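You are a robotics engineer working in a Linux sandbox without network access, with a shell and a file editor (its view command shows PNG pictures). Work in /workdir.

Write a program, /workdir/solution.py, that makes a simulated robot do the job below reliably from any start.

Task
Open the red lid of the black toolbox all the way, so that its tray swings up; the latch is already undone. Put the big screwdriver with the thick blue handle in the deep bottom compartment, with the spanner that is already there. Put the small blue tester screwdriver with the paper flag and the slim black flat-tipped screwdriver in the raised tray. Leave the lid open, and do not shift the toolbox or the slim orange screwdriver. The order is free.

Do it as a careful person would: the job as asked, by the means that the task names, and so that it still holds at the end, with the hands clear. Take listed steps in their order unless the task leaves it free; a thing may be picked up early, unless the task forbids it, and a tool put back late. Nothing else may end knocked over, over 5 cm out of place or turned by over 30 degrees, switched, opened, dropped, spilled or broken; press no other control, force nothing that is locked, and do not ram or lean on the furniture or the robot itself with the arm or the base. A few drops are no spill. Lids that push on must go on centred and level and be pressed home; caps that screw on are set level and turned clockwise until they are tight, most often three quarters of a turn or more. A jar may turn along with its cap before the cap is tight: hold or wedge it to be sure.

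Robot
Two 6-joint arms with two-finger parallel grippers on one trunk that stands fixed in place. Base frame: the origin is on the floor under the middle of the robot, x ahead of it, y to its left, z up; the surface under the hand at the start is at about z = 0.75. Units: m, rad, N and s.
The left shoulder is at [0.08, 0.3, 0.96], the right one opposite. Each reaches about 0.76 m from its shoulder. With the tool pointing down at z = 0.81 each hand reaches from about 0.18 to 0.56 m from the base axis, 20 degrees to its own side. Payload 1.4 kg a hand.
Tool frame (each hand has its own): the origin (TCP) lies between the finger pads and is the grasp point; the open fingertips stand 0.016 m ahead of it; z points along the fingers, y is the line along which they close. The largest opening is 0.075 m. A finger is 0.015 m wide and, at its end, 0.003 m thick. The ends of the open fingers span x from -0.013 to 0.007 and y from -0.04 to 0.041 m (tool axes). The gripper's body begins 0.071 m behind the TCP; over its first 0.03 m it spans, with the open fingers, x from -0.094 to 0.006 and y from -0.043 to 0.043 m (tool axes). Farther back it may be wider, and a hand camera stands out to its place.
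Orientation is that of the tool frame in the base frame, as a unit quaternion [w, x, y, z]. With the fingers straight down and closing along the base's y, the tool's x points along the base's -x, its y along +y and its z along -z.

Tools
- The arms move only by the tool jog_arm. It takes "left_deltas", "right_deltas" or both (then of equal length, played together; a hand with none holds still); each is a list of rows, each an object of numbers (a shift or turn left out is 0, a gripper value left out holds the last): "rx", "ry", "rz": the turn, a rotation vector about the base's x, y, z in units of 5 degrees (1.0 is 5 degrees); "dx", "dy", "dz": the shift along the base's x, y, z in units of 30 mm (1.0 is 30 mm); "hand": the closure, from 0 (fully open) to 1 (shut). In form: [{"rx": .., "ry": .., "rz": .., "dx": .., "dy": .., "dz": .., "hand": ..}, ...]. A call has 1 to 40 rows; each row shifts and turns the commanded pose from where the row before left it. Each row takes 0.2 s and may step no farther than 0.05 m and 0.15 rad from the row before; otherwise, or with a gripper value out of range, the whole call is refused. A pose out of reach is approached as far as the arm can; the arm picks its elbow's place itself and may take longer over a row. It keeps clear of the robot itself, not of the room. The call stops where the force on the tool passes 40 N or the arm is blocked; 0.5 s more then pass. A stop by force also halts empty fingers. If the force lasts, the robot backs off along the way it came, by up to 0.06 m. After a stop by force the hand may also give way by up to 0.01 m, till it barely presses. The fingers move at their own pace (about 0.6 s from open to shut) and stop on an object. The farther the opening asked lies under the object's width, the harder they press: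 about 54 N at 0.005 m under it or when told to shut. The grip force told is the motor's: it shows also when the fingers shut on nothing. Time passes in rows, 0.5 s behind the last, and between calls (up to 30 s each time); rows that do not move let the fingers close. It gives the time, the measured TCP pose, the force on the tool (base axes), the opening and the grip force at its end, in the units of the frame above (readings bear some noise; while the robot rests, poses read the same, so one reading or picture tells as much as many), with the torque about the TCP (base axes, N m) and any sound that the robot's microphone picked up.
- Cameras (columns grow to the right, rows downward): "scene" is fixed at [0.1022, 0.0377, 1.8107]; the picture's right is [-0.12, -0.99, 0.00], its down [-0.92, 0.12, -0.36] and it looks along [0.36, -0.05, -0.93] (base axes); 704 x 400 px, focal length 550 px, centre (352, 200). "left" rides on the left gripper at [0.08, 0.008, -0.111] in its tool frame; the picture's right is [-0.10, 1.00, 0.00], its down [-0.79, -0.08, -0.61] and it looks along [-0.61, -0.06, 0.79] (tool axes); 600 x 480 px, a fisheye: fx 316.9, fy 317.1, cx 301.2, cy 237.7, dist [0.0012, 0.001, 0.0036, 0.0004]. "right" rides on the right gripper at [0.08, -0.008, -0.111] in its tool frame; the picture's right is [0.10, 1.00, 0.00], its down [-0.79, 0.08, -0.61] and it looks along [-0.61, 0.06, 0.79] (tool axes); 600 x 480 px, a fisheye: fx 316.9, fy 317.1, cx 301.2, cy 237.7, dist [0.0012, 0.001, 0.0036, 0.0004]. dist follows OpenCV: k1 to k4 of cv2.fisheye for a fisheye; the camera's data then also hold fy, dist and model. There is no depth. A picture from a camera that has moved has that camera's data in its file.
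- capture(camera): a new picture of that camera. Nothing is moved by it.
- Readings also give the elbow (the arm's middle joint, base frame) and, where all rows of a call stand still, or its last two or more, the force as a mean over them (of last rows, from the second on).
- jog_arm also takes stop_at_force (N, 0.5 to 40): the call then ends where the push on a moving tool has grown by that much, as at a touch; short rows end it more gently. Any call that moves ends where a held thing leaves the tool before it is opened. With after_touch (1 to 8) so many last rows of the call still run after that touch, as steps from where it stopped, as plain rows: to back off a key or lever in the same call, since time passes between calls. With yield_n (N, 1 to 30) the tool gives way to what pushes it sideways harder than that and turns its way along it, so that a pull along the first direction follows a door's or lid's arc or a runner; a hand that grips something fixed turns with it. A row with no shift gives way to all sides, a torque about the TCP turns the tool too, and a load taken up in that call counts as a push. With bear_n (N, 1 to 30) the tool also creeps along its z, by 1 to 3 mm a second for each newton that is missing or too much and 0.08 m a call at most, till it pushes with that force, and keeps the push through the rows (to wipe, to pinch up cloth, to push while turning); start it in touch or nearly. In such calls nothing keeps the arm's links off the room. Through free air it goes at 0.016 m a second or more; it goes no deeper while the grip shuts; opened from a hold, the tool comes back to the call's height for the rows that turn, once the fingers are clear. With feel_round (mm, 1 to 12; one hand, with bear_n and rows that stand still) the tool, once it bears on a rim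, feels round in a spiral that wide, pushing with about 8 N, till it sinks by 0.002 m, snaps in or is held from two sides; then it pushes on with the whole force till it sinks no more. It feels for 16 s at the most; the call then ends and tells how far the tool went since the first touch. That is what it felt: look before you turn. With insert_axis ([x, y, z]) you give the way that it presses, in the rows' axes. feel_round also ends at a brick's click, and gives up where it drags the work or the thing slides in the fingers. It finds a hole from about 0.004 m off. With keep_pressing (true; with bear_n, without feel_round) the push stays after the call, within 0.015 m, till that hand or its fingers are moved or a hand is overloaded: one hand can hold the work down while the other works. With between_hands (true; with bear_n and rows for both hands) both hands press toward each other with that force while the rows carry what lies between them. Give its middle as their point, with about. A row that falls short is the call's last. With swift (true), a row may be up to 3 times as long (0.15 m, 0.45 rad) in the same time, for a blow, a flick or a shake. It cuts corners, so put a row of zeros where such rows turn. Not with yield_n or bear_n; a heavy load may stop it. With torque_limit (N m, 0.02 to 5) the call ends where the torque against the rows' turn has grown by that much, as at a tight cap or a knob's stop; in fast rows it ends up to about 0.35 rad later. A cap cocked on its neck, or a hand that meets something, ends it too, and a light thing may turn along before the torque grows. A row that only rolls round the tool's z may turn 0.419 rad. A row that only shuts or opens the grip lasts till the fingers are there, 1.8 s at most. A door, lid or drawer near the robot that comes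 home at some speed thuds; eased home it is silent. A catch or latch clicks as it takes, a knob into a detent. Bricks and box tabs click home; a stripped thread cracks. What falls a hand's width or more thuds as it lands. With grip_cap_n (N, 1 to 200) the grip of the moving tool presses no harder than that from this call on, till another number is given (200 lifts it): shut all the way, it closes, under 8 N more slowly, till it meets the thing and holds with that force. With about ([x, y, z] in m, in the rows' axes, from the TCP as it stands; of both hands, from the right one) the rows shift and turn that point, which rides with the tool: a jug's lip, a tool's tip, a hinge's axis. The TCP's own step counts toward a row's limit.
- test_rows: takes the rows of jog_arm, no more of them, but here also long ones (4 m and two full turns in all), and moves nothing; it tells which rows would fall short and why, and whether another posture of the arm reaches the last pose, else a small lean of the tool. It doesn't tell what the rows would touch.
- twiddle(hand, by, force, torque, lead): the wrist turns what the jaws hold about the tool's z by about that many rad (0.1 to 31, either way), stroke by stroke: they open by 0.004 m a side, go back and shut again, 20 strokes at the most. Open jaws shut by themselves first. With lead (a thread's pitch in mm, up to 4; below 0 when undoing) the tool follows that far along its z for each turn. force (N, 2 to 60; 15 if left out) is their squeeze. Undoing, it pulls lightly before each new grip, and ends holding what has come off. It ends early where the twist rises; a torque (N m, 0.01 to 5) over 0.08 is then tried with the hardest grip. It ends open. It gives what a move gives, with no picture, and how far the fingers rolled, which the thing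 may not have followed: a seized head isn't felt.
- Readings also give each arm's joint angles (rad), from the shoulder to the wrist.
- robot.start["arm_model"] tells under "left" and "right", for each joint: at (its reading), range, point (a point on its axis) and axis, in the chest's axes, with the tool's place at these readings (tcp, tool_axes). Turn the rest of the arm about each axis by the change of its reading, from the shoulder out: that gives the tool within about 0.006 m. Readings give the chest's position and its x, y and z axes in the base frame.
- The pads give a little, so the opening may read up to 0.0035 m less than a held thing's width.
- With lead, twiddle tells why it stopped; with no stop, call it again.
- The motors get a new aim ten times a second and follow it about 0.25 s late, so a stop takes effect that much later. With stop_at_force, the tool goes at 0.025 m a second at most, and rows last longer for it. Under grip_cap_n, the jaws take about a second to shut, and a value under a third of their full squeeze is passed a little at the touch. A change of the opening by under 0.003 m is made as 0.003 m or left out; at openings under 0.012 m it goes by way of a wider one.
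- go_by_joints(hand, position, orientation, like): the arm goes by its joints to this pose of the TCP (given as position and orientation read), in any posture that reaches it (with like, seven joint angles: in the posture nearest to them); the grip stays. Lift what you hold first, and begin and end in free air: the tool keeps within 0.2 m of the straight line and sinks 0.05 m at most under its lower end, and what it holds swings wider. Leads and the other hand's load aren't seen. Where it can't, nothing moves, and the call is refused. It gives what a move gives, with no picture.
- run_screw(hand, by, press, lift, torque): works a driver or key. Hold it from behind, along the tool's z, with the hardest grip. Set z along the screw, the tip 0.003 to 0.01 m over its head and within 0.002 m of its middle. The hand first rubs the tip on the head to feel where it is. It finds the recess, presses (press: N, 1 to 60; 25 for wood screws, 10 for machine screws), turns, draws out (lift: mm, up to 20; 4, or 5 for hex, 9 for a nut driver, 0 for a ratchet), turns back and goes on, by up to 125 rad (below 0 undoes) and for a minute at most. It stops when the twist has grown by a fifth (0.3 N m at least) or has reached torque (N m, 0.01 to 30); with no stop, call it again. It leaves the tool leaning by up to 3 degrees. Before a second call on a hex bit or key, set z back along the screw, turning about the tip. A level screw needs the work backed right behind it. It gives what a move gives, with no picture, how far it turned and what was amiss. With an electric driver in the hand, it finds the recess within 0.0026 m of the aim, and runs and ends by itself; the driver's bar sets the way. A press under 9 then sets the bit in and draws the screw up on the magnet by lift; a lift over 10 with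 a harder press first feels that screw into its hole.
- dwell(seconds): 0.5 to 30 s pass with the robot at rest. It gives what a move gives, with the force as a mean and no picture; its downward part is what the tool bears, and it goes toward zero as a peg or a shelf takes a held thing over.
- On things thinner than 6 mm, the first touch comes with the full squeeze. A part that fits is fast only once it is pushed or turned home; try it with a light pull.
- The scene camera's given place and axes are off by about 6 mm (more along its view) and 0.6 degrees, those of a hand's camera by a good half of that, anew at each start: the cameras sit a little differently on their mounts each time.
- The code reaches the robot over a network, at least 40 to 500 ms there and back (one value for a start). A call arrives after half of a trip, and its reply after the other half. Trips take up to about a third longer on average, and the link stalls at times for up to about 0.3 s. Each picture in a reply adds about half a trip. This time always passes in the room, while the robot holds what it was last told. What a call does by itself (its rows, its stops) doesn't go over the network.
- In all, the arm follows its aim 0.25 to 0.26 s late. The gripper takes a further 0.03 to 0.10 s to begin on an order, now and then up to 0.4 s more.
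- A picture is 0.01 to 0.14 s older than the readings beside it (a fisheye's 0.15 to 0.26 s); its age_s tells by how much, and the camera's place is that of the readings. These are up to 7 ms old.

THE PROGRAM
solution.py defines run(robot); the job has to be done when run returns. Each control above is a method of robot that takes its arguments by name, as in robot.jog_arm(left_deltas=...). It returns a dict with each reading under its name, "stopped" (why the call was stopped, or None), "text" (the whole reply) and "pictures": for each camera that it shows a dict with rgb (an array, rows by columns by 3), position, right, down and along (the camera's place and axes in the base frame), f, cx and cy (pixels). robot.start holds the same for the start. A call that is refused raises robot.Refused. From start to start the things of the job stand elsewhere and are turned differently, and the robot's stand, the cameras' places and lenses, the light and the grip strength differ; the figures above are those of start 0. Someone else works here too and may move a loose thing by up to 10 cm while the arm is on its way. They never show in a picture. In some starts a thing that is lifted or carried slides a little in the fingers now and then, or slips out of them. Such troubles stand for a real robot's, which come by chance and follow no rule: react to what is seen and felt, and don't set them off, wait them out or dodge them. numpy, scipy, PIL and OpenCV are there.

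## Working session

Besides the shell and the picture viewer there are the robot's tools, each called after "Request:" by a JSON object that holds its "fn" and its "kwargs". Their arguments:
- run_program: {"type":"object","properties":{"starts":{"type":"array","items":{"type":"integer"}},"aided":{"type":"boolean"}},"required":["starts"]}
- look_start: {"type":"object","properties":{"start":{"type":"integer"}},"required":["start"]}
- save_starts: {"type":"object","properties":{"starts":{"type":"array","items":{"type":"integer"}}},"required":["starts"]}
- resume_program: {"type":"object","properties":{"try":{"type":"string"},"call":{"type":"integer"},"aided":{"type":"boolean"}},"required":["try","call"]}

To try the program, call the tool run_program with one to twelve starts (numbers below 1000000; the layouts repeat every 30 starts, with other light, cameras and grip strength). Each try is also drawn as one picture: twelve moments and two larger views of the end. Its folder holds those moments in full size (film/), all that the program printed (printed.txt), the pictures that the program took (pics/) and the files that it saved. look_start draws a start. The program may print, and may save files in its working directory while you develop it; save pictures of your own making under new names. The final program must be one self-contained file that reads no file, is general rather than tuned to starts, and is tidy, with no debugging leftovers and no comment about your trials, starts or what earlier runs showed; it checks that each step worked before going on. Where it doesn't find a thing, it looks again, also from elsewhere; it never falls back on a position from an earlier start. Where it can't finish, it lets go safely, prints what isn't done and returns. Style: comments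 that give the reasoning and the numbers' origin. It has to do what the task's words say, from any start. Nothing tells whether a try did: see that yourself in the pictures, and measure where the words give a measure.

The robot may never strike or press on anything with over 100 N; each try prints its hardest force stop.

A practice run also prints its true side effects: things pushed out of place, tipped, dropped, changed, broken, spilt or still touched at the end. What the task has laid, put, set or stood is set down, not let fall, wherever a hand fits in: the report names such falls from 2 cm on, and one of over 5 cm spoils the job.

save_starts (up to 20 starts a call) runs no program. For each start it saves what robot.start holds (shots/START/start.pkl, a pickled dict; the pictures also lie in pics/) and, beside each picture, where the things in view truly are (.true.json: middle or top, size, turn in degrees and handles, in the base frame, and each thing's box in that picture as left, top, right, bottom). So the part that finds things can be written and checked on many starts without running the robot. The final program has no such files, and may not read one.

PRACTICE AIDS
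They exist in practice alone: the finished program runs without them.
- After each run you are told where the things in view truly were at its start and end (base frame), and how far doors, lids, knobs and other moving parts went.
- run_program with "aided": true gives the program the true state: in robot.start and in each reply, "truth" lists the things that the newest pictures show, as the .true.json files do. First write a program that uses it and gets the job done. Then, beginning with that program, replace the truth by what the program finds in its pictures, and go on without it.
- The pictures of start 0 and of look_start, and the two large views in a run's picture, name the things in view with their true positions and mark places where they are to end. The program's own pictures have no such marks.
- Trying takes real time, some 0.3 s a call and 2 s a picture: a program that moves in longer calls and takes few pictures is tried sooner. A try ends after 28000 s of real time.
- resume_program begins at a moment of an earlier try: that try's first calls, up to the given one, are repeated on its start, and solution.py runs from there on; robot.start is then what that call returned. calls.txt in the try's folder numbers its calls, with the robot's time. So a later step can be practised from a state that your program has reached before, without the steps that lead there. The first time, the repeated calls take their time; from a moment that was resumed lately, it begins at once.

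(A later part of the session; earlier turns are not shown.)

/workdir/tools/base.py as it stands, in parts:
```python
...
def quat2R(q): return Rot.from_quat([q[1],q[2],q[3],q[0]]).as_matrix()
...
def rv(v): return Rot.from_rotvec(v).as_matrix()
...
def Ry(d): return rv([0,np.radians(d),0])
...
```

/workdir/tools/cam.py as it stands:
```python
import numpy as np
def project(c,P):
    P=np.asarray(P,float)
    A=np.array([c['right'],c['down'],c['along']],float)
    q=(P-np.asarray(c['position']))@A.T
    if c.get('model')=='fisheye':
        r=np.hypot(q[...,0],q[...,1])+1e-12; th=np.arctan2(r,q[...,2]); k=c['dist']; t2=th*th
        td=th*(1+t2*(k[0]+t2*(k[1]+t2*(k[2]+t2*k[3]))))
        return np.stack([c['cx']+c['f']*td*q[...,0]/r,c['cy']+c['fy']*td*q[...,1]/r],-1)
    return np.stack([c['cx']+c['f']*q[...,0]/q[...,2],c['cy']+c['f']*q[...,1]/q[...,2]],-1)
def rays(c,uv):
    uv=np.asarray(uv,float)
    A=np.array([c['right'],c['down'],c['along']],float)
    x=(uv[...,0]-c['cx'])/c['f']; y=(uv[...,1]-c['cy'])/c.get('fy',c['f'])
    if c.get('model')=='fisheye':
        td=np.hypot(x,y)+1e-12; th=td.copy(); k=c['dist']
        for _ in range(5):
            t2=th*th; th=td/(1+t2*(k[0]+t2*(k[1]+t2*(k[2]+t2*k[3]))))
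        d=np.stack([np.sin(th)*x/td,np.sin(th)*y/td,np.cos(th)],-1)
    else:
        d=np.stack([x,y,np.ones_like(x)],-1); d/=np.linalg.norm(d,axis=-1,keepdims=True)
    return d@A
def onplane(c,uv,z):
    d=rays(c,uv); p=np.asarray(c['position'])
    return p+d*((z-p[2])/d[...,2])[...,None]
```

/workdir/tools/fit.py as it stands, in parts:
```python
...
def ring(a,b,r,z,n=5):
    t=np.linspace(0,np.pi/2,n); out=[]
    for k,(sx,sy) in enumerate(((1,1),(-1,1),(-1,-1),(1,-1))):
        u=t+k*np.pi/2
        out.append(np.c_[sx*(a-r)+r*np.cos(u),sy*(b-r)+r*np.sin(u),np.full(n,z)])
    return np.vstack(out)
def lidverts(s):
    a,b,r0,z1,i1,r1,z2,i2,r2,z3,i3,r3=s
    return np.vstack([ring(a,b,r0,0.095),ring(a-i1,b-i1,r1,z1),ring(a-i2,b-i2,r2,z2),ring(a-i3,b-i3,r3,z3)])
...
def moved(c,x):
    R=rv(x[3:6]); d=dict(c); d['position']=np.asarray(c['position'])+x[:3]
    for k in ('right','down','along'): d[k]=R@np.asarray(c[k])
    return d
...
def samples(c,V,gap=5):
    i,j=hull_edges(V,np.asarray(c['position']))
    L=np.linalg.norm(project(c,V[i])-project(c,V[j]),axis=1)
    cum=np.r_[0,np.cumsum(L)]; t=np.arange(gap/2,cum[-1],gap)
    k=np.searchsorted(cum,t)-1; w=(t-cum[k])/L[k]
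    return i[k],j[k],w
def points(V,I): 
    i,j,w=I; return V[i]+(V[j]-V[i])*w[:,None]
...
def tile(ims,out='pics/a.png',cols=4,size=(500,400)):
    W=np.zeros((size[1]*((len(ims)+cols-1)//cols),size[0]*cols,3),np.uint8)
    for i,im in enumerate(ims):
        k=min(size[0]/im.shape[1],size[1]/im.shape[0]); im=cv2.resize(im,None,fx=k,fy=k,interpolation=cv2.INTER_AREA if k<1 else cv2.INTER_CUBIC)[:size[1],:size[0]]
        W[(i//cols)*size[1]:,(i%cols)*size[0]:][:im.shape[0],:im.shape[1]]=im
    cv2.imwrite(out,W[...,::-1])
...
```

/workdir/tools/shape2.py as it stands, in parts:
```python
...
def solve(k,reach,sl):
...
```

View /workdir/pics/a.png

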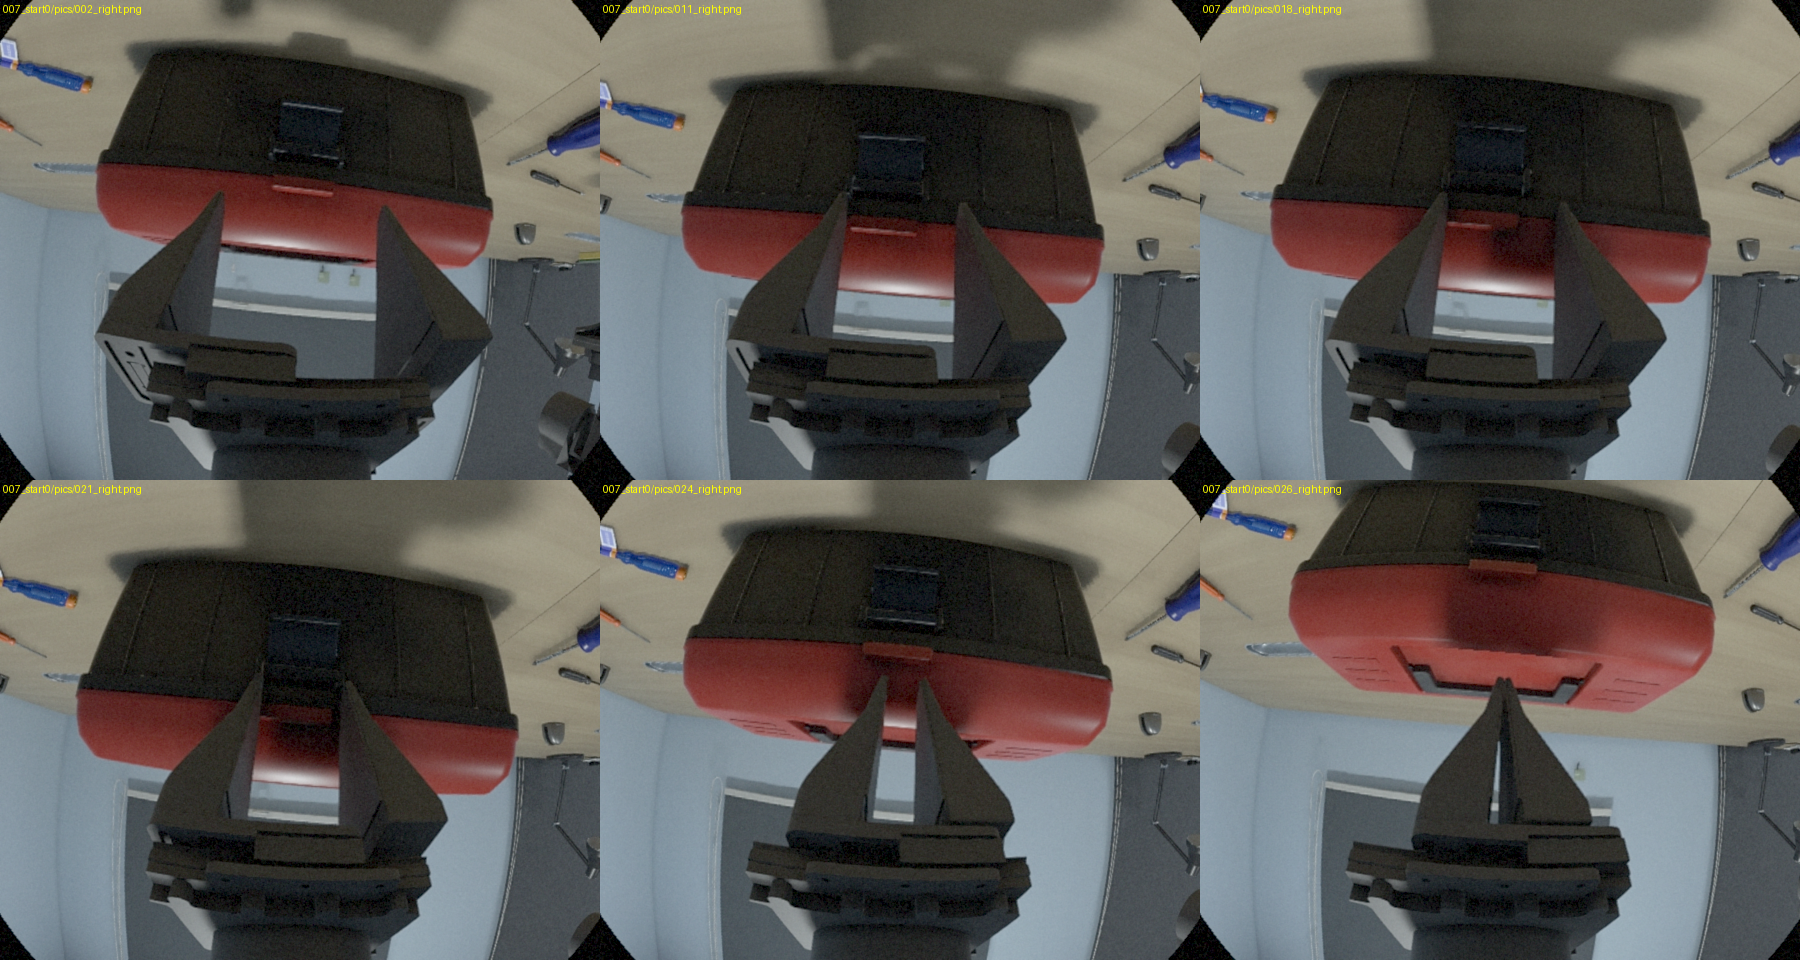

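```bash
cd /workdir; cat > tools/fit2.py <<'E'
import numpy as np, cv2
from fit import *
def parts(s,theta=0):
    a,b,r0,z1,i1,r1,z2,i2,r2,z3,i3,r3, ar,br,rr,zr, at,bt,rt,ab,bb,rb,zb=s
    lid=lidverts(s[:12]); piv=np.array([0.075,0,0.095])
    return [piv+(lid-piv)@Ry(theta).T,np.vstack([ring(ar,br,rr,0.095),ring(ar,br,rr,zr)]),np.vstack([ring(at,bt,rt,zr),ring(ab,bb,rb,zb)])]
def channels(rgb):
    f=cv2.GaussianBlur(rgb.astype(np.float32),(0,0),0.8)
    return f[...,0]-1.25*np.maximum(f[...,1],f[...,2]),(f[...,0]-np.maximum(f[...,1],f[...,2]))/(f[...,0]+6),f.mean(2)
def normals(c,V,I):
    P=points(V,I); uv=project(c,P)
    T=V[I[1]]-V[I[0]]; T/=np.linalg.norm(T,axis=1)[:,None]
    t=project(c,P+T*1e-4)-uv; t/=np.linalg.norm(t,axis=1)[:,None]
    n=np.c_[t[:,1],-t[:,0]]
    inner=project(c,P+(V.mean(0)-P)*0.02)-uv
    return uv,n*-np.sign((n*inner).sum(1))[:,None]
def seek(ch,uv,n,reach,red):
    s=np.arange(-reach-3,reach+3.01,0.5); k=6
    t=np.c_[n[:,1],-n[:,0]]
    def prof(im): 
        out=0
        for a in (-1.5,0,1.5):
            q=uv[:,None]+s[None,:,None]*n[:,None]+a*t[:,None]
            out=out+map_coordinates(im,[q[...,1],q[...,0]],order=1,mode='nearest')/3
        return out
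    C=prof(ch[1])
    if red:
        A=prof(ch[0]); step=A[:,k-3:-k-3]-A[:,k+3:-k+3]
        score=np.where((C[:,:-2*k]>0.38)&(C[:,2*k:]<0.42)&(A[:,2*k:]<0.4*A[:,:-2*k]),step/4,0)
    else:
        A=-prof(ch[2]); step=np.log((2-A[:,k+3:-k+3])/(2-A[:,k-3:-k-3]))
        score=np.where((C[:,2*k:]<0.42),step/0.2,0)
    b=score.argmax(1); r=np.arange(len(b))
    ok=(score[r,b]>1)&(b>0)&(b<score.shape[1]-1)
    w=b[:,None]+np.arange(2*k+1)
    p=A[r[:,None],w]; hi=p[:,:2].mean(1); lo=p[:,-2:].mean(1)
    off=s[b+k]+(np.clip((p-lo[:,None])/np.maximum(hi-lo,1e-3)[:,None],0,1).sum(1)-k-0.5)*0.5
    return uv+off[:,None]*n,ok
def measure2(c,ch,Vs,reach,free,use=(0,1,2)):
    H,W=ch[0].shape; Is=[samples(c,V) for V in Vs]; masks=[]
    for V,I in zip(Vs,Is):
        m=np.zeros((H,W),np.uint8); cv2.fillPoly(m,[np.round(project(c,points(V,I))).astype(np.int32)],1); masks.append(m>0)
    def at(m,u): return m[np.clip(np.round(u[:,1]).astype(int),0,H-1),np.clip(np.round(u[:,0]).astype(int),0,W-1)]
    out=[]
    for k,(V,I) in enumerate(zip(Vs,Is)):
        uv,n=normals(c,V,I); hit,ok=seek(ch,uv,n,reach,k==0)
        ok&=(hit[:,0]>4)&(hit[:,0]<W-5)&(hit[:,1]>4)&(hit[:,1]<H-5)&at(free,hit)&at(free,uv)&(k in use)
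        if k:
            for j in range(3):
                if j!=k: ok&=~at(masks[j],uv+3*n)
        out.append((tuple(a[ok] for a in I),hit[ok],n[ok]))
    return out
def resid(c,Vs,M): return np.concatenate([((project(c,points(V,I))-hit)*n).sum(1) for V,(I,hit,n) in zip(Vs,M)])
def fitpose2(c,Vs,free,x=None,reaches=(30,18,10,6,4),sig=(0.012,0.06),ch=None):
    ch=ch or channels(c['rgb']); x=np.zeros(6) if x is None else x
    for reach in reaches:
        M=measure2(moved(c,x),ch,Vs,reach,free,(0,) if reach>20 else (0,1,2))
        f=lambda x: np.r_[resid(moved(c,x),Vs,M)/max(0.7,reach/5),2*x[:3]/sig[0],2*x[3:]/sig[1]]
        r=least_squares(f,x,loss='cauchy',x_scale=0.01); x=r.x
    return x,r,M
def draw2(c,Vs,M=None,g=0.6):
    im=(255*(c['rgb']/255.)**g).astype(np.uint8).copy()
    for V in Vs:
        for u in project(c,points(V,samples(c,V,4))): cv2.circle(im,(int(u[0]*16),int(u[1]*16)),9,(255,255,0),-1,cv2.LINE_AA,4)
    for m in M or []:
        for u in m[1]: cv2.circle(im,(int(u[0]*16),int(u[1]*16)),12,(0,255,255),-1,cv2.LINE_AA,4)
    return im
E
cat > tools/shape3.py <<'E'
import sys,pickle
sys.path.insert(0,'tools')
from fit2 import *
from kin import *
s,cams=pickle.load(open('/tmp/cams.pkl','rb'))
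s=np.r_[s,0.071,0.139,0.013,0.085,0.068,0.136,0.012,0.063,0.131,0.012,0.002]; s0=s.copy()
views=[v for v,c in cams if not (v['run']=='006_start39' and v['k'] in (10,11,23,24,25)) and not (v['run']=='006_start0' and v['k'] in (10,11,12))]
for v in views: v['ch']=channels(v['c']['rgb']); v['x']=None
for it in range(5):
    for v in views:
        v['x'],r,v['M']=fitpose2(v['c'],[V+v['o'] for V in parts(s)],v['free'],v['x'],(35,25,18,10,8) if it==0 else (8,5) if it<3 else (4,),ch=v['ch'])
    # one Gauss-Newton with Schur complement, repeated
    for sub in range(3):
        H=np.eye(len(s))/0.002**2; H[13,13]=H[1,1]=1e8*0+H[1,1]; g=(s-s0)/0.002**2; keep=[]
        P0=parts(s); Pd=[parts(s+1e-5*e) for e in np.eye(len(s))]
        for v in views:
            f=lambda P,x: resid(moved(v['c'],x),[V+v['o'] for V in P],v['M'])
            r=f(P0,v['x']); w=1/(1+(r/0.7)**2)/0.7**2/3
            Js=np.array([(f(P,v['x'])-r)/1e-5 for P in Pd]).T; Jx=np.array([(f(P0,v['x']+1e-5*e)-r)/1e-5 for e in np.eye(6)]).T
            pr=1/np.r_[[0.008]*3,[0.05]*3]**2
            A=Jx.T@(w[:,None]*Jx)+np.diag(pr); B=Js.T@(w[:,None]*Jx); gx=Jx.T@(w*r)+pr*v['x']
            H+=Js.T@(w[:,None]*Js)-B@np.linalg.solve(A,B.T); g+=Js.T@(w*r)-B@np.linalg.solve(A,gx); keep.append((A,B,gx))
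        H[13,13]+=1e10; g[13]+=1e10*(s[13]-0.1385)
        ds=-np.linalg.solve(H,g); s=s+ds
        for v,(A,B,gx) in zip(views,keep): v['x']=v['x']-np.linalg.solve(A,gx+B.T@ds)
    print((s*1e3).round(1))
for v in views:
    x=v['x']; c=v['c']; tcp=np.asarray(c['position'])+x[:3]+rv(x[3:])@(v['p']-c['position'])-v['p']
    e=resid(moved(c,x),[V+v['o'] for V in parts(s)],v['M'])
    print(v['run'],v['k'],v['h'],'cam',(x[:3]*1e3).round(1),'rot',np.degrees(x[3:]).round(2),'tcp',(tcp*1e3).round(1),[len(m[1]) for m in v['M']],np.median(abs(e)).round(2),np.delete(v['q'],2).round(2))
for v in views: del v['ch']
pickle.dump((s,views),open('/tmp/views3.pkl','wb'))
tile([draw2(moved(v['c'],v['x']),[V+v['o'] for V in parts(s)],v['M']) for v in [views[k] for k in (0,1,6,7,9,12)]],cols=3,size=(660,528))
E
time python3 tools/shape3.py
```

```text
[ 69.9 137.8  13.7 118.9   4.5  12.2 124.7   7.3  14.  132.3  13.2  13.4  69.5 138.5  15.   85.6  67.1 134.7  14.6  61.9 128.9  17.7   2.3]
[ 69.8 137.9  13.6 119.3   4.7  11.4 124.3   7.1  13.5 132.5  13.1  13.3  69.3 138.5  14.9  85.4  67.1 134.8  15.   61.9 127.8  16.3   2.5]
[ 69.8 138.   13.9 119.5   5.2  10.4 123.9   7.2  12.8 132.4  13.2  13.2  69.3 138.5  15.   85.3  67.1 134.9  15.4  61.9 127.2  15.5   2.7]
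[ 69.8 137.9  13.9 119.6   5.2  10.5 123.8   7.2  12.6 132.5  13.3  13.3  69.3 138.5  15.1  85.3  67.2 134.9  15.7  61.9 127.2  15.6   2.7]
[ 69.8 137.9  13.8 119.6   5.2  10.4 123.9   7.2  12.7 132.5  13.3  13.3  69.2 138.5  15.1  85.3  67.3 135.   15.9  61.9 127.2  15.4   2.7]
006_start39 0 right cam [ 4.8  4.5 -5.6] rot [ 2.16 -1.22  0.05] tcp [ 6.3  7.5 -1.1] [94, 8, 62] 0.18 [ 0.44  0.18  1.67  0.96  1.54 -0.08]
006_start39 1 right cam [ 6.   3.6 -2. ] rot [ 3.51 -3.    0.24] tcp [10.8  9.7  4.5] [153, 18, 36] 0.12 [0.61 0.92 0.51 1.55 1.66 0.52]
006_start39 2 right cam [ 0.6  2.1 -8.7] rot [1.16 0.46 0.65] tcp [-0.   4.6 -9.3] [172, 14, 14] 0.11 [0.61 0.73 0.98 0.98 1.85 0.47]
006_start39 3 right cam [ 3.1  9.9 -2.5] rot [ 3.19 -1.57 -0.13] tcp [ 5.8 14.9  3.8] [122, 52, 0] 0.56 [ 0.56  1.    0.4   1.55  1.56 -0.49]
006_start39 4 right cam [ 2.8 -0.5 -6.7] rot [ 0.16 -0.4  -0.59] tcp [ 2.5 -0.7 -6.7] [116, 32, 0] 0.37 [0.52 0.83 0.75 1.52 1.78 1.78]
006_start39 5 right cam [3.8 3.3 2. ] rot [ 1.8  -0.1   0.51] tcp [3.8 4.6 2.2] [140, 12, 18] 0.16 [0.96 0.24 1.8  0.52 2.34 0.8 ]
006_start39 6 right cam [3.4 4.5 3.1] rot [ 1.55 -0.37  0.6 ] tcp [3.4 6.  3.9] [143, 10, 100] 0.24 [1.01 0.28 2.   0.3  2.36 0.84]
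006_start39 7 right cam [2.  4.9 2.7] rot [ 1.6  -0.38  0.91] tcp [2.  7.1 3.6] [103, 8, 108] 0.15 [1.   0.37 2.06 0.13 2.36 0.82]
006_start39 8 right cam [1.  2.9 2.7] rot [ 1.24 -0.41  1.22] tcp [0.6 4.3 3.6] [136, 7, 36] 0.16 [ 1.22  0.31  2.37 -0.48  2.79  0.63]
006_start39 9 right cam [6.6 5.7 5.7] rot [ 1.34 -2.4   1.55] tcp [ 3.   7.7 11.9] [107, 7, 41] 0.25 [ 0.64 -0.48  2.92 -0.5   1.68  0.05]
006_start39 12 right cam [ 5.6  1.2 -7.4] rot [ 1.68 -1.87  0.3 ] tcp [ 8.7  4.5 -4.2] [48, 0, 37] 0.11 [0.14 0.31 1.77 0.91 1.66 0.18]
006_start39 13 left cam [-8.4  0.6 -7.4] rot [-2.51 -3.5  -1.33] tcp [-5.5 -4.9  1.3] [92, 9, 54] 0.15 [ 0.43  0.17  1.69  0.95  1.54 -0.08]
006_start39 14 left cam [-9.6 -4.4  7.7] rot [-4.94 -5.89 -1.16] tcp [ -1.1 -13.9  19.9] [151, 17, 56] 0.09 [0.61 0.94 0.5  1.55 1.66 0.52]
006_start39 15 left cam [-14.9  -1.6 -12.1] rot [-1.48 -1.41 -1.47] tcp [-14.   -6.2  -8.6] [170, 11, 9] 0.11 [0.62 0.73 0.99 0.97 1.86 0.47]
006_start39 16 left cam [-0.   1.2 10.2] rot [-7.01 -6.69 -0.93] tcp [  9.2 -10.7  26.9] [116, 46, 0] 0.48 [ 0.56  1.04  0.38  1.57  1.56 -0.49]
006_start39 17 left cam [-8.4 -9.6 -0.9] rot [-2.21 -1.48 -1.2 ] tcp [ -4.1 -14.   -3.4] [110, 31, 0] 0.18 [0.51 0.83 0.75 1.53 1.78 1.83]
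006_start39 18 left cam [-13.2 -11.1  -4.1] rot [-2.14 -1.06 -0.91] tcp [-13.  -13.3  -1.8] [132, 12, 24] 0.12 [0.96 0.24 1.8  0.54 2.35 0.86]
006_start39 19 left cam [-12.9  -8.4  -3.7] rot [-2.1  -1.02 -1.15] tcp [-12.8 -11.1  -1.6] [134, 9, 97] 0.13 [1.01 0.28 2.01 0.3  2.37 0.91]
006_start39 20 left cam [-15.1  -9.2  -4.3] rot [-1.97 -1.13 -1.33] tcp [-15.  -12.3  -1.9] [90, 8, 106] 0.18 [0.99 0.38 2.06 0.14 2.37 0.89]
006_start39 21 left cam [-11.7  -4.8  -2.7] rot [-1.57 -0.47 -1.74] tcp [-11.9  -7.   -1.9] [67, 7, 40] 0.24 [ 1.21  0.32  2.37 -0.46  2.8   0.7 ]
006_start39 22 left cam [-2.5 -1.1  0.1] rot [-1.26 -3.58 -1.98] tcp [-7.4 -4.1  8.5] [107, 7, 40] 0.13 [ 0.64 -0.48  2.92 -0.51  1.69  0.11]
006_start0 0 right cam [ 6.1 -2.6 -1.7] rot [-0.79  0.61  1.41] tcp [ 3.6 -1.5 -3.5] [93, 8, 52] 0.27 [ 0.29  0.32  1.49  1.    1.5  -0.21]
006_start0 1 right cam [ 4.4 -3.  -2. ] rot [-1.15  0.63  1.37] tcp [ 2.7 -2.4 -3.7] [136, 39, 37] 0.2 [0.47 0.95 0.45 1.52 1.63 0.31]
006_start0 2 right cam [ 2.5 -0.8 -0.6] rot [-1.99  0.97  0.79] tcp [ 1.3 -1.  -3.6] [151, 10, 16] 0.11 [0.47 0.75 0.95 0.92 1.78 0.26]
006_start0 3 right cam [-5.1  5.4 -0.7] rot [-2.34 -0.53  0.41] tcp [-4.9  2.2 -3.7] [125, 46, 19] 0.69 [ 0.42  1.06  0.28  1.52  1.52 -0.52]
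006_start0 4 right cam [ 0.  -2.4 -2.8] rot [-1.15  0.96  1.64] tcp [-0.5 -0.9 -4. ] [158, 10, 11] 0.12 [0.41 1.03 0.37 1.5  1.79 0.74]
006_start0 5 right cam [ 5.2 -0.6  0.2] rot [-2.81  0.35  0.72] tcp [ 4.  -0.5 -4.2] [110, 7, 49] 0.22 [ 0.81  0.18  1.94  0.21  2.11 -0.33]
006_start0 6 right cam [ 5.8 -2.3  1.7] rot [-2.83  0.27  0.66] tcp [ 4.8 -2.3 -2.6] [103, 3, 47] 0.19 [ 0.85  0.24  2.16 -0.05  2.14 -0.3 ]
006_start0 7 right cam [ 6.  -3.   1.2] rot [-2.79  0.12  1.23] tcp [ 4.3 -1.8 -2.8] [136, 7, 52] 0.37 [ 0.84  0.35  2.19 -0.22  2.14 -0.31]
006_start0 8 right cam [ 7.3 -3.6  0.8] rot [-3.2  -0.34  0.42] tcp [ 6.6 -1.4 -2.9] [80, 0, 56] 0.13 [ 1.03  0.35  2.52 -0.98  2.48 -0.57]
006_start0 9 right cam [ 4.8  2.7 -1. ] rot [-1.81 -0.27  0.59] tcp [ 3.5  3.3 -4.8] [87, 4, 34] 0.24 [ 0.3  -0.34  2.92 -0.61  1.19 -0.98]
006_start12 0 right cam [15.9 -7.5 -3.2] rot [-2.34  2.22  3.63] tcp [ 8.8 -5.1 -9.2] [85, 9, 55] 0.33 [ 0.39  0.37  1.43  1.01  1.53 -0.11]
006_start12 1 right cam [  3.4 -17.8 -18.8] rot [-5.38  6.17  3.62] tcp [ -7.8 -19.2 -33.1] [136, 43, 42] 0.13 [0.53 0.99 0.36 1.42 1.63 0.31]
006_start12 2 right cam [13.6 -8.9 -2.7] rot [-4.51  3.59  3.1 ] tcp [  8.6  -6.6 -12.6] [132, 37, 24] 0.14 [0.53 0.77 0.92 0.93 1.79 0.25]
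006_start12 3 right cam [-26.9   2.4   6. ] rot [-5.66 -0.94  2.92] tcp [-30.5  -1.4  -2.3] [60, 59, 52] 0.76 [ 0.47  1.03  0.32  1.35  1.51 -0.55]
real	0m9.433s
user	0m9.180s
sys	0m0.367s
```

View /workdir/pics/a.png

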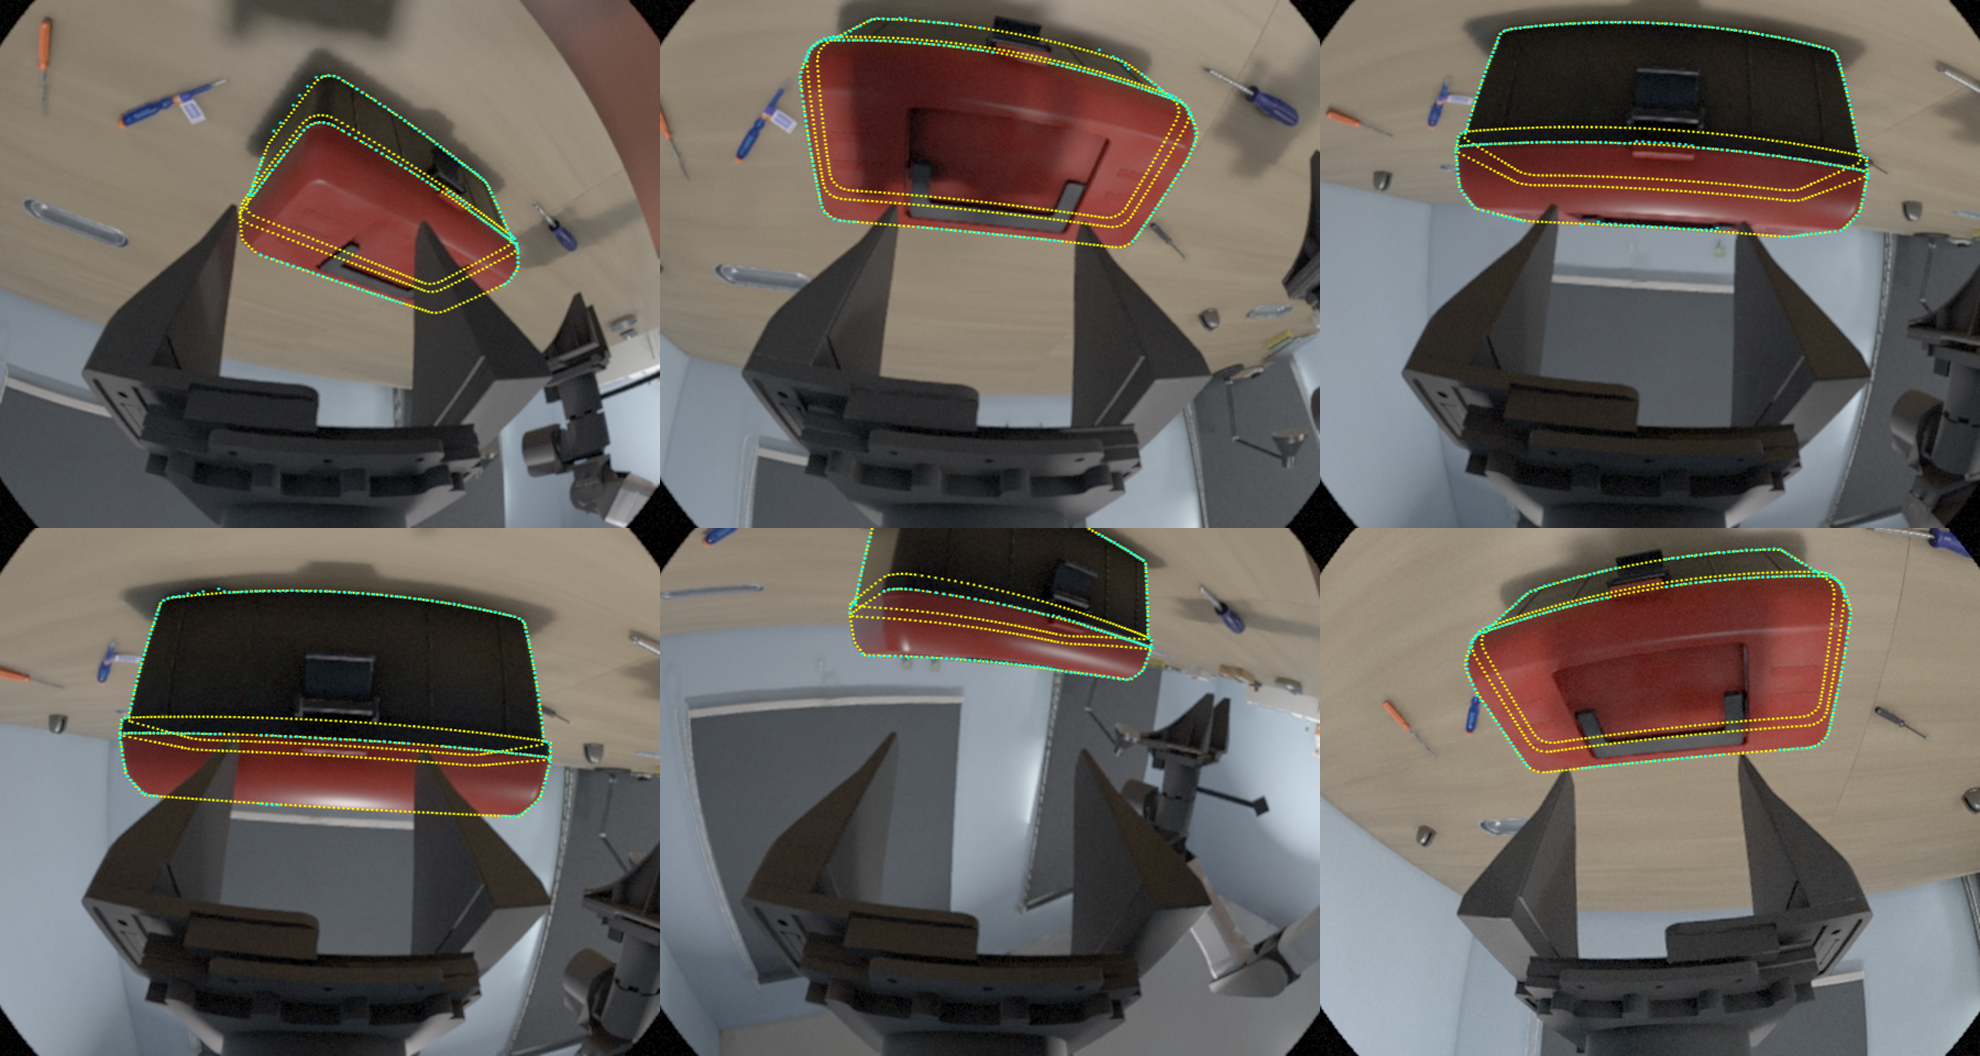

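```bash
cd /workdir; cat > tools/fingers.py <<'E'
import sys,pickle
sys.path.insert(0,'tools')
from fit2 import *
# right hand, tool frame; each line: vertices, with the dark side on its left in the picture; plane axis fixed
W=0.0375
lines=[('x',[[.007,-W-.0025,.0145],[.007,-.043,-.010],[.007,-.058,-.046]]),
       ('y',[[-.045,-W,-.040],[-.018,-W,-.003],[-.005,-W,.015]]),
       ('y',[[-.005,W,.015],[-.018,W,-.003],[-.045,W,-.040]]),
       ('x',[[.007,.059,-.050],[.007,.043,-.010],[.007,W+.0025,.0145]]),
       ('x',[[.007,-.024,-.060],[.007,-.005,-.060]]),
       ('x',[[.007,-.002,-.062],[.007,-.002,-.068]]),
       ('x',[[.007,.002,-.070],[.007,.018,-.070]]),
       ('x',[[.007,-W-.0005,.0158],[.007,-W-.0015,.0158]]),
       ('x',[[.007,W+.0015,.0158],[.007,W+.0005,.0158]])]
lines=[(a,np.array(v)) for a,v in lines]
SIGN=[1,-1,1,-1,-1,-1,-1,-1,1]
def toolcam(c,p,R,h):
    d=dict(c); d['position']=np.array([0.08,0.008 if h=='left' else -0.008,-0.111])
    d['position']=R.T@(c['position']-p)
    for k in ('right','down','along'): d[k]=R.T@c[k]
    return d
def fpoints(lines,m):
    P=[];T=[];idx=[]
    for k,(a,v) in enumerate(lines):
        for i in range(len(v)-1):
            n=max(2,int(np.linalg.norm(v[i+1]-v[i])/0.002))
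            for t in (np.arange(n)+.5)/n: P.append(v[i]+(v[i+1]-v[i])*t); T.append(v[i+1]-v[i]); idx.append(k)
    return np.array(P)*[1,m,1],np.array(T)*[1,m,1],np.array(idx)
INS=None
def fnormals(c,P,T,idx,m):
    uv=project(c,P); t=project(c,P+T*1e-3)-uv; t/=np.linalg.norm(t,axis=1)[:,None]; n=np.c_[t[:,1],-t[:,0]]
    out=np.array([[0,-1,0],[0,1,0],[0,-1,0],[0,1,0],[0,0,1],[0,1,0],[0,0,1],[0,0,1],[0,0,1]])[idx]*[1,m,1]
    return uv,n*np.sign((n*(project(c,P+out*1e-3)-uv)).sum(1))[:,None]
D=[]
for s in range(30):
    S=pickle.load(open(f'shots/{s}/start.pkl','rb'))
    for h in ('left','right'):
        c=toolcam(S['pictures'][h],np.array(S[h+'_position']),quat2R(S[h+'_orientation']),h)
        D.append(dict(s=s,h=h,c=c,m=1 if h=='right' else -1,x=np.zeros(6),ch=channels(c['rgb'])))
mean={h:{k:np.mean([d['c'][k] for d in D if d['h']==h],0) for k in ('position','right','down','along')} for h in ('left','right')}
print(mean)
for d in D: d['given']=np.r_[d['c']['position']-mean[d['h']]['position']]; d['c'].update(mean[d['h']])
for it in range(6):
    for d in D:
        P,T,idx=fpoints(lines,d['m'])
        for reach in ((16,10,6) if it<2 else (5,3)):
            uv,n=fnormals(moved(d['c'],d['x']),P,T,idx,d['m']); hit,ok=seek(d['ch'],uv,n,reach,False)
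            if reach>6: ok&=idx<7
            f=lambda x: np.r_[((project(moved(d['c'],x),P)-hit)*n).sum(1)[ok]/max(0.7,reach/5),2*x[:3]/0.003,2*x[3:]/0.006]
            r=least_squares(f,d['x'],loss='cauchy',x_scale=0.01); d['x']=r.x
        d['M']=(hit,n,ok); d['e']=np.median(abs(r.fun))
    good=[d for d in D if d['M'][2].sum()>100]
    mx=np.median([d['x']*[1,d['m'],1,d['m'],1,d['m']] for d in good],0)
    print(it,len(good),mx*1e3)
    for d in D: d['x']=d['x']-mx*[1,d['m'],1,d['m'],1,d['m']]
    ns=[[max(2,int(np.linalg.norm(v[i+1]-v[i])/0.002)) for i in range(len(v)-1)] for a,v in lines]
    def build(z):
        out=[];k=0
        for j,(a,v) in enumerate(lines):
            v=v.copy(); ax=0 if a=='y' else (2 if j in (4,6,7,8) else 1)
            v[:,ax]+=z[k:k+len(v)]; k+=len(v); out.append((a,v))
        return out
    def pts(L): return np.vstack([v[i]+(v[i+1]-v[i])*((np.arange(n)+.5)/n)[:,None] for (a,v),nn in zip(L,ns) for i,n in enumerate(nn)])
    cams=[moved(d['c'],d['x']) for d in good]
    def f(z):
        P=pts(build(z)); return np.concatenate([z/0.001]+[((project(c,P*[1,d['m'],1])-d['M'][0])*d['M'][1]).sum(1)[d['M'][2]] for c,d in zip(cams,good)])
    z=least_squares(f,np.zeros(sum(len(v) for a,v in lines)),loss='cauchy',x_scale=0.001).x; lines=build(z)
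for a,v in lines: print(a,(v*1e3).round(1).tolist())
X=np.array([d['x'] for d in D]); print('std',X.std(0)*1e3)
print('corr with given',[np.corrcoef(X[:,k],[d['given'][k] for d in D])[0,1].round(2) for k in range(3)])
for d in D[:26]: print(d['s'],d['h'],(d['x'][:3]*1e3).round(1),np.degrees(d['x'][3:]).round(2),d['M'][2].sum(),d['e'].round(2),(d['given']*1e3).round(1))
pickle.dump((lines,mean,{(d['s'],d['h']):d['x'] for d in D}),open('/tmp/fing.pkl','wb'))
ims=[]
for d in D[:6]:
    im=cv2.resize((255*(d['c']['rgb']/255.)**0.6).astype(np.uint8),None,fx=2,fy=2,interpolation=cv2.INTER_CUBIC)
    for u in project(moved(d['c'],d['x']),fpoints(lines,d['m'])[0])*2+0.5: cv2.circle(im,(int(u[0]*16),int(u[1]*16)),12,(255,255,0),-1,cv2.LINE_AA,4)
    ims.append(im[340:860,180:1040])
tile(ims,cols=2,size=(860,520))
E
time python3 tools/fingers.py
```

```text
{'left': {'position': array([ 0.0804,  0.0079, -0.111 ]), 'right': array([-0.0982,  0.9952, -0.0002]), 'down': array([-0.7871, -0.0778, -0.612 ]), 'along': array([-0.609 , -0.06  ,  0.7909])}, 'right': {'position': array([ 0.0803, -0.0078, -0.1113]), 'right': array([ 0.0971,  0.9953, -0.0003]), 'down': array([-0.7871,  0.0766, -0.612 ]), 'along': array([-0.6091,  0.0597,  0.7909])}}
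0 53 [0.0747 0.4539 2.3505 0.6476 0.5375 0.2915]
1 54 [  1.8454  -0.129    2.8703   0.8291 -32.3226  -0.6674]
2 52 [ 0.5593  0.0013  1.0982  2.0745 -1.492  -0.5858]
3 52 [ 0.0984 -0.0025  0.1097  0.1413 -0.0901 -0.0737]
4 52 [ 0.0051  0.0272 -0.0189  0.1357  0.2876  0.0145]
5 53 [ 0.1266  0.0362  0.2438 -0.0998  0.3359  0.1188]
x [[7.0, -39.3, 14.5], [7.0, -43.0, -10.0], [7.0, -57.2, -46.0]]
y [[-41.4, -37.5, -40.0], [-20.3, -37.5, -3.0], [-6.2, -37.5, 15.0]]
y [[-4.0, 37.5, 15.0], [-19.4, 37.5, -3.0], [-43.8, 37.5, -40.0]]
x [[7.0, 58.9, -50.0], [7.0, 43.1, -10.0], [7.0, 39.3, 14.5]]
x [[7.0, -24.0, -65.2], [7.0, -5.0, -65.2]]
x [[7.0, -3.4, -62.0], [7.0, -2.4, -68.0]]
x [[7.0, 2.0, -75.3], [7.0, 18.0, -75.3]]
x [[7.0, -38.0, 12.3], [7.0, -39.0, 12.1]]
x [[7.0, 39.0, 12.1], [7.0, 38.0, 12.1]]
std [3.4077 2.0407 4.2839 4.7347 4.7203 2.6904]
corr with given [np.float64(-0.2), np.float64(-0.1), np.float64(-0.04)]
0 left [ 5.5  1.  -0.9] [-0.2   0.01 -0.3 ] 142 0.33 [-0.3 -0.6  0.1]
0 right [-1.1 -0.3 -1.3] [ 0.19  0.08 -0.17] 132 0.3 [-0.4 -1.4 -0.2]
1 left [ 1.1 -2.8 -4.9] [-0.01  0.48 -0.01] 148 0.29 [ 0.4 -0.  -0.1]
1 right [0.2 3.2 2.6] [-0.22 -0.02  0.12] 113 0.36 [ 0.6  0.7 -0. ]
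2 left [-0.4  1.6 -1.9] [-0.28 -0.04 -0.08] 149 0.23 [0.1 0.2 0.1]
2 right [ 2.2  0.7 -4.2] [ 0.33  0.01 -0.08] 40 0.2 [ 0.2  0.8 -0.1]
3 left [ 3.5  0.6 -5.4] [ 0.01  0.09 -0.02] 148 0.27 [-0.3  0.5 -0. ]
3 right [-1.5  0.7  6. ] [-0.07  0.48  0.03] 122 0.37 [-1.   0.4 -0. ]
4 left [-2.1 -0.2 -0.8] [ 0.04 -0.28  0.1 ] 141 0.22 [ 0.5  0.4 -0.1]
4 right [ 5.8  4.5 -3.7] [-0.69 -0.05  0.04] 89 0.42 [0.4 1.2 0.1]
5 left [-5.6 -0.9  2.3] [-0.31  0.44  0.  ] 149 0.28 [0.1 0.  0.1]
5 right [ 1.8  1.5 -3.2] [-0.35  0.04  0.1 ] 123 0.22 [ 0.3 -1.1  0.1]
6 left [1.1 0.  0. ] [-0.13  0.07  0.04] 149 0.19 [-0.6 -0.4 -0.2]
6 right [-3.9 -0.   4.1] [-0.17 -0.29 -0.02] 116 0.37 [-0.8 -1.3 -0.1]
7 left [-0.3  0.6  0.8] [-0.25  0.    0.14] 147 0.29 [-0.3 -0.2 -0.1]
7 right [ 4.3 -0.  -4. ] [ 0.05 -0.08 -0.03] 99 0.23 [-0.8 -0.2 -0. ]
8 left [ 2.2 -0.6 -2.8] [ 0.2   0.04 -0.11] 139 0.2 [-0.9  0.5 -0.3]
8 right [0.8 1.4 2.4] [-0.03  0.46  0.04] 126 0.27 [-1.   0.3 -0.1]
9 left [ 1.6 -4.1 -5.8] [-0.02 -0.26  0.04] 136 0.34 [ 0.5 -0.3  0.1]
9 right [-8.9 -1.1  9.8] [ 0.02 -0.07  0.08] 131 0.33 [ 1.2 -0.4  0.2]
10 left [ 2.3  1.2 -1. ] [-0.03 -0.01 -0.08] 130 0.23 [-0.1  0.9  0.1]
10 right [ 3.6  0.5 -5.9] [ 0.1  -0.09 -0.35] 144 0.3 [-0.4  0.5  0.2]
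11 left [ 3.  -1.2 -6. ] [ 0.06 -0.01  0.09] 144 0.37 [ 0.3 -0.4  0. ]
11 right [-2.  -0.3  2.8] [-0.15 -0.05 -0.02] 127 0.24 [ 0.8 -0.2 -0.1]
12 left [-4.5 -3.3  3.5] [ 0.08 -0.08 -0.31] 136 0.29 [-0.1  0.5  0. ]
12 right [-4.1 -1.2  2.8] [ 0.04 -0.08 -0.05] 137 0.28 [-1.   0.7  0.1]
real	0m8.356s
user	0m10.601s
sys	0m0.216s
```

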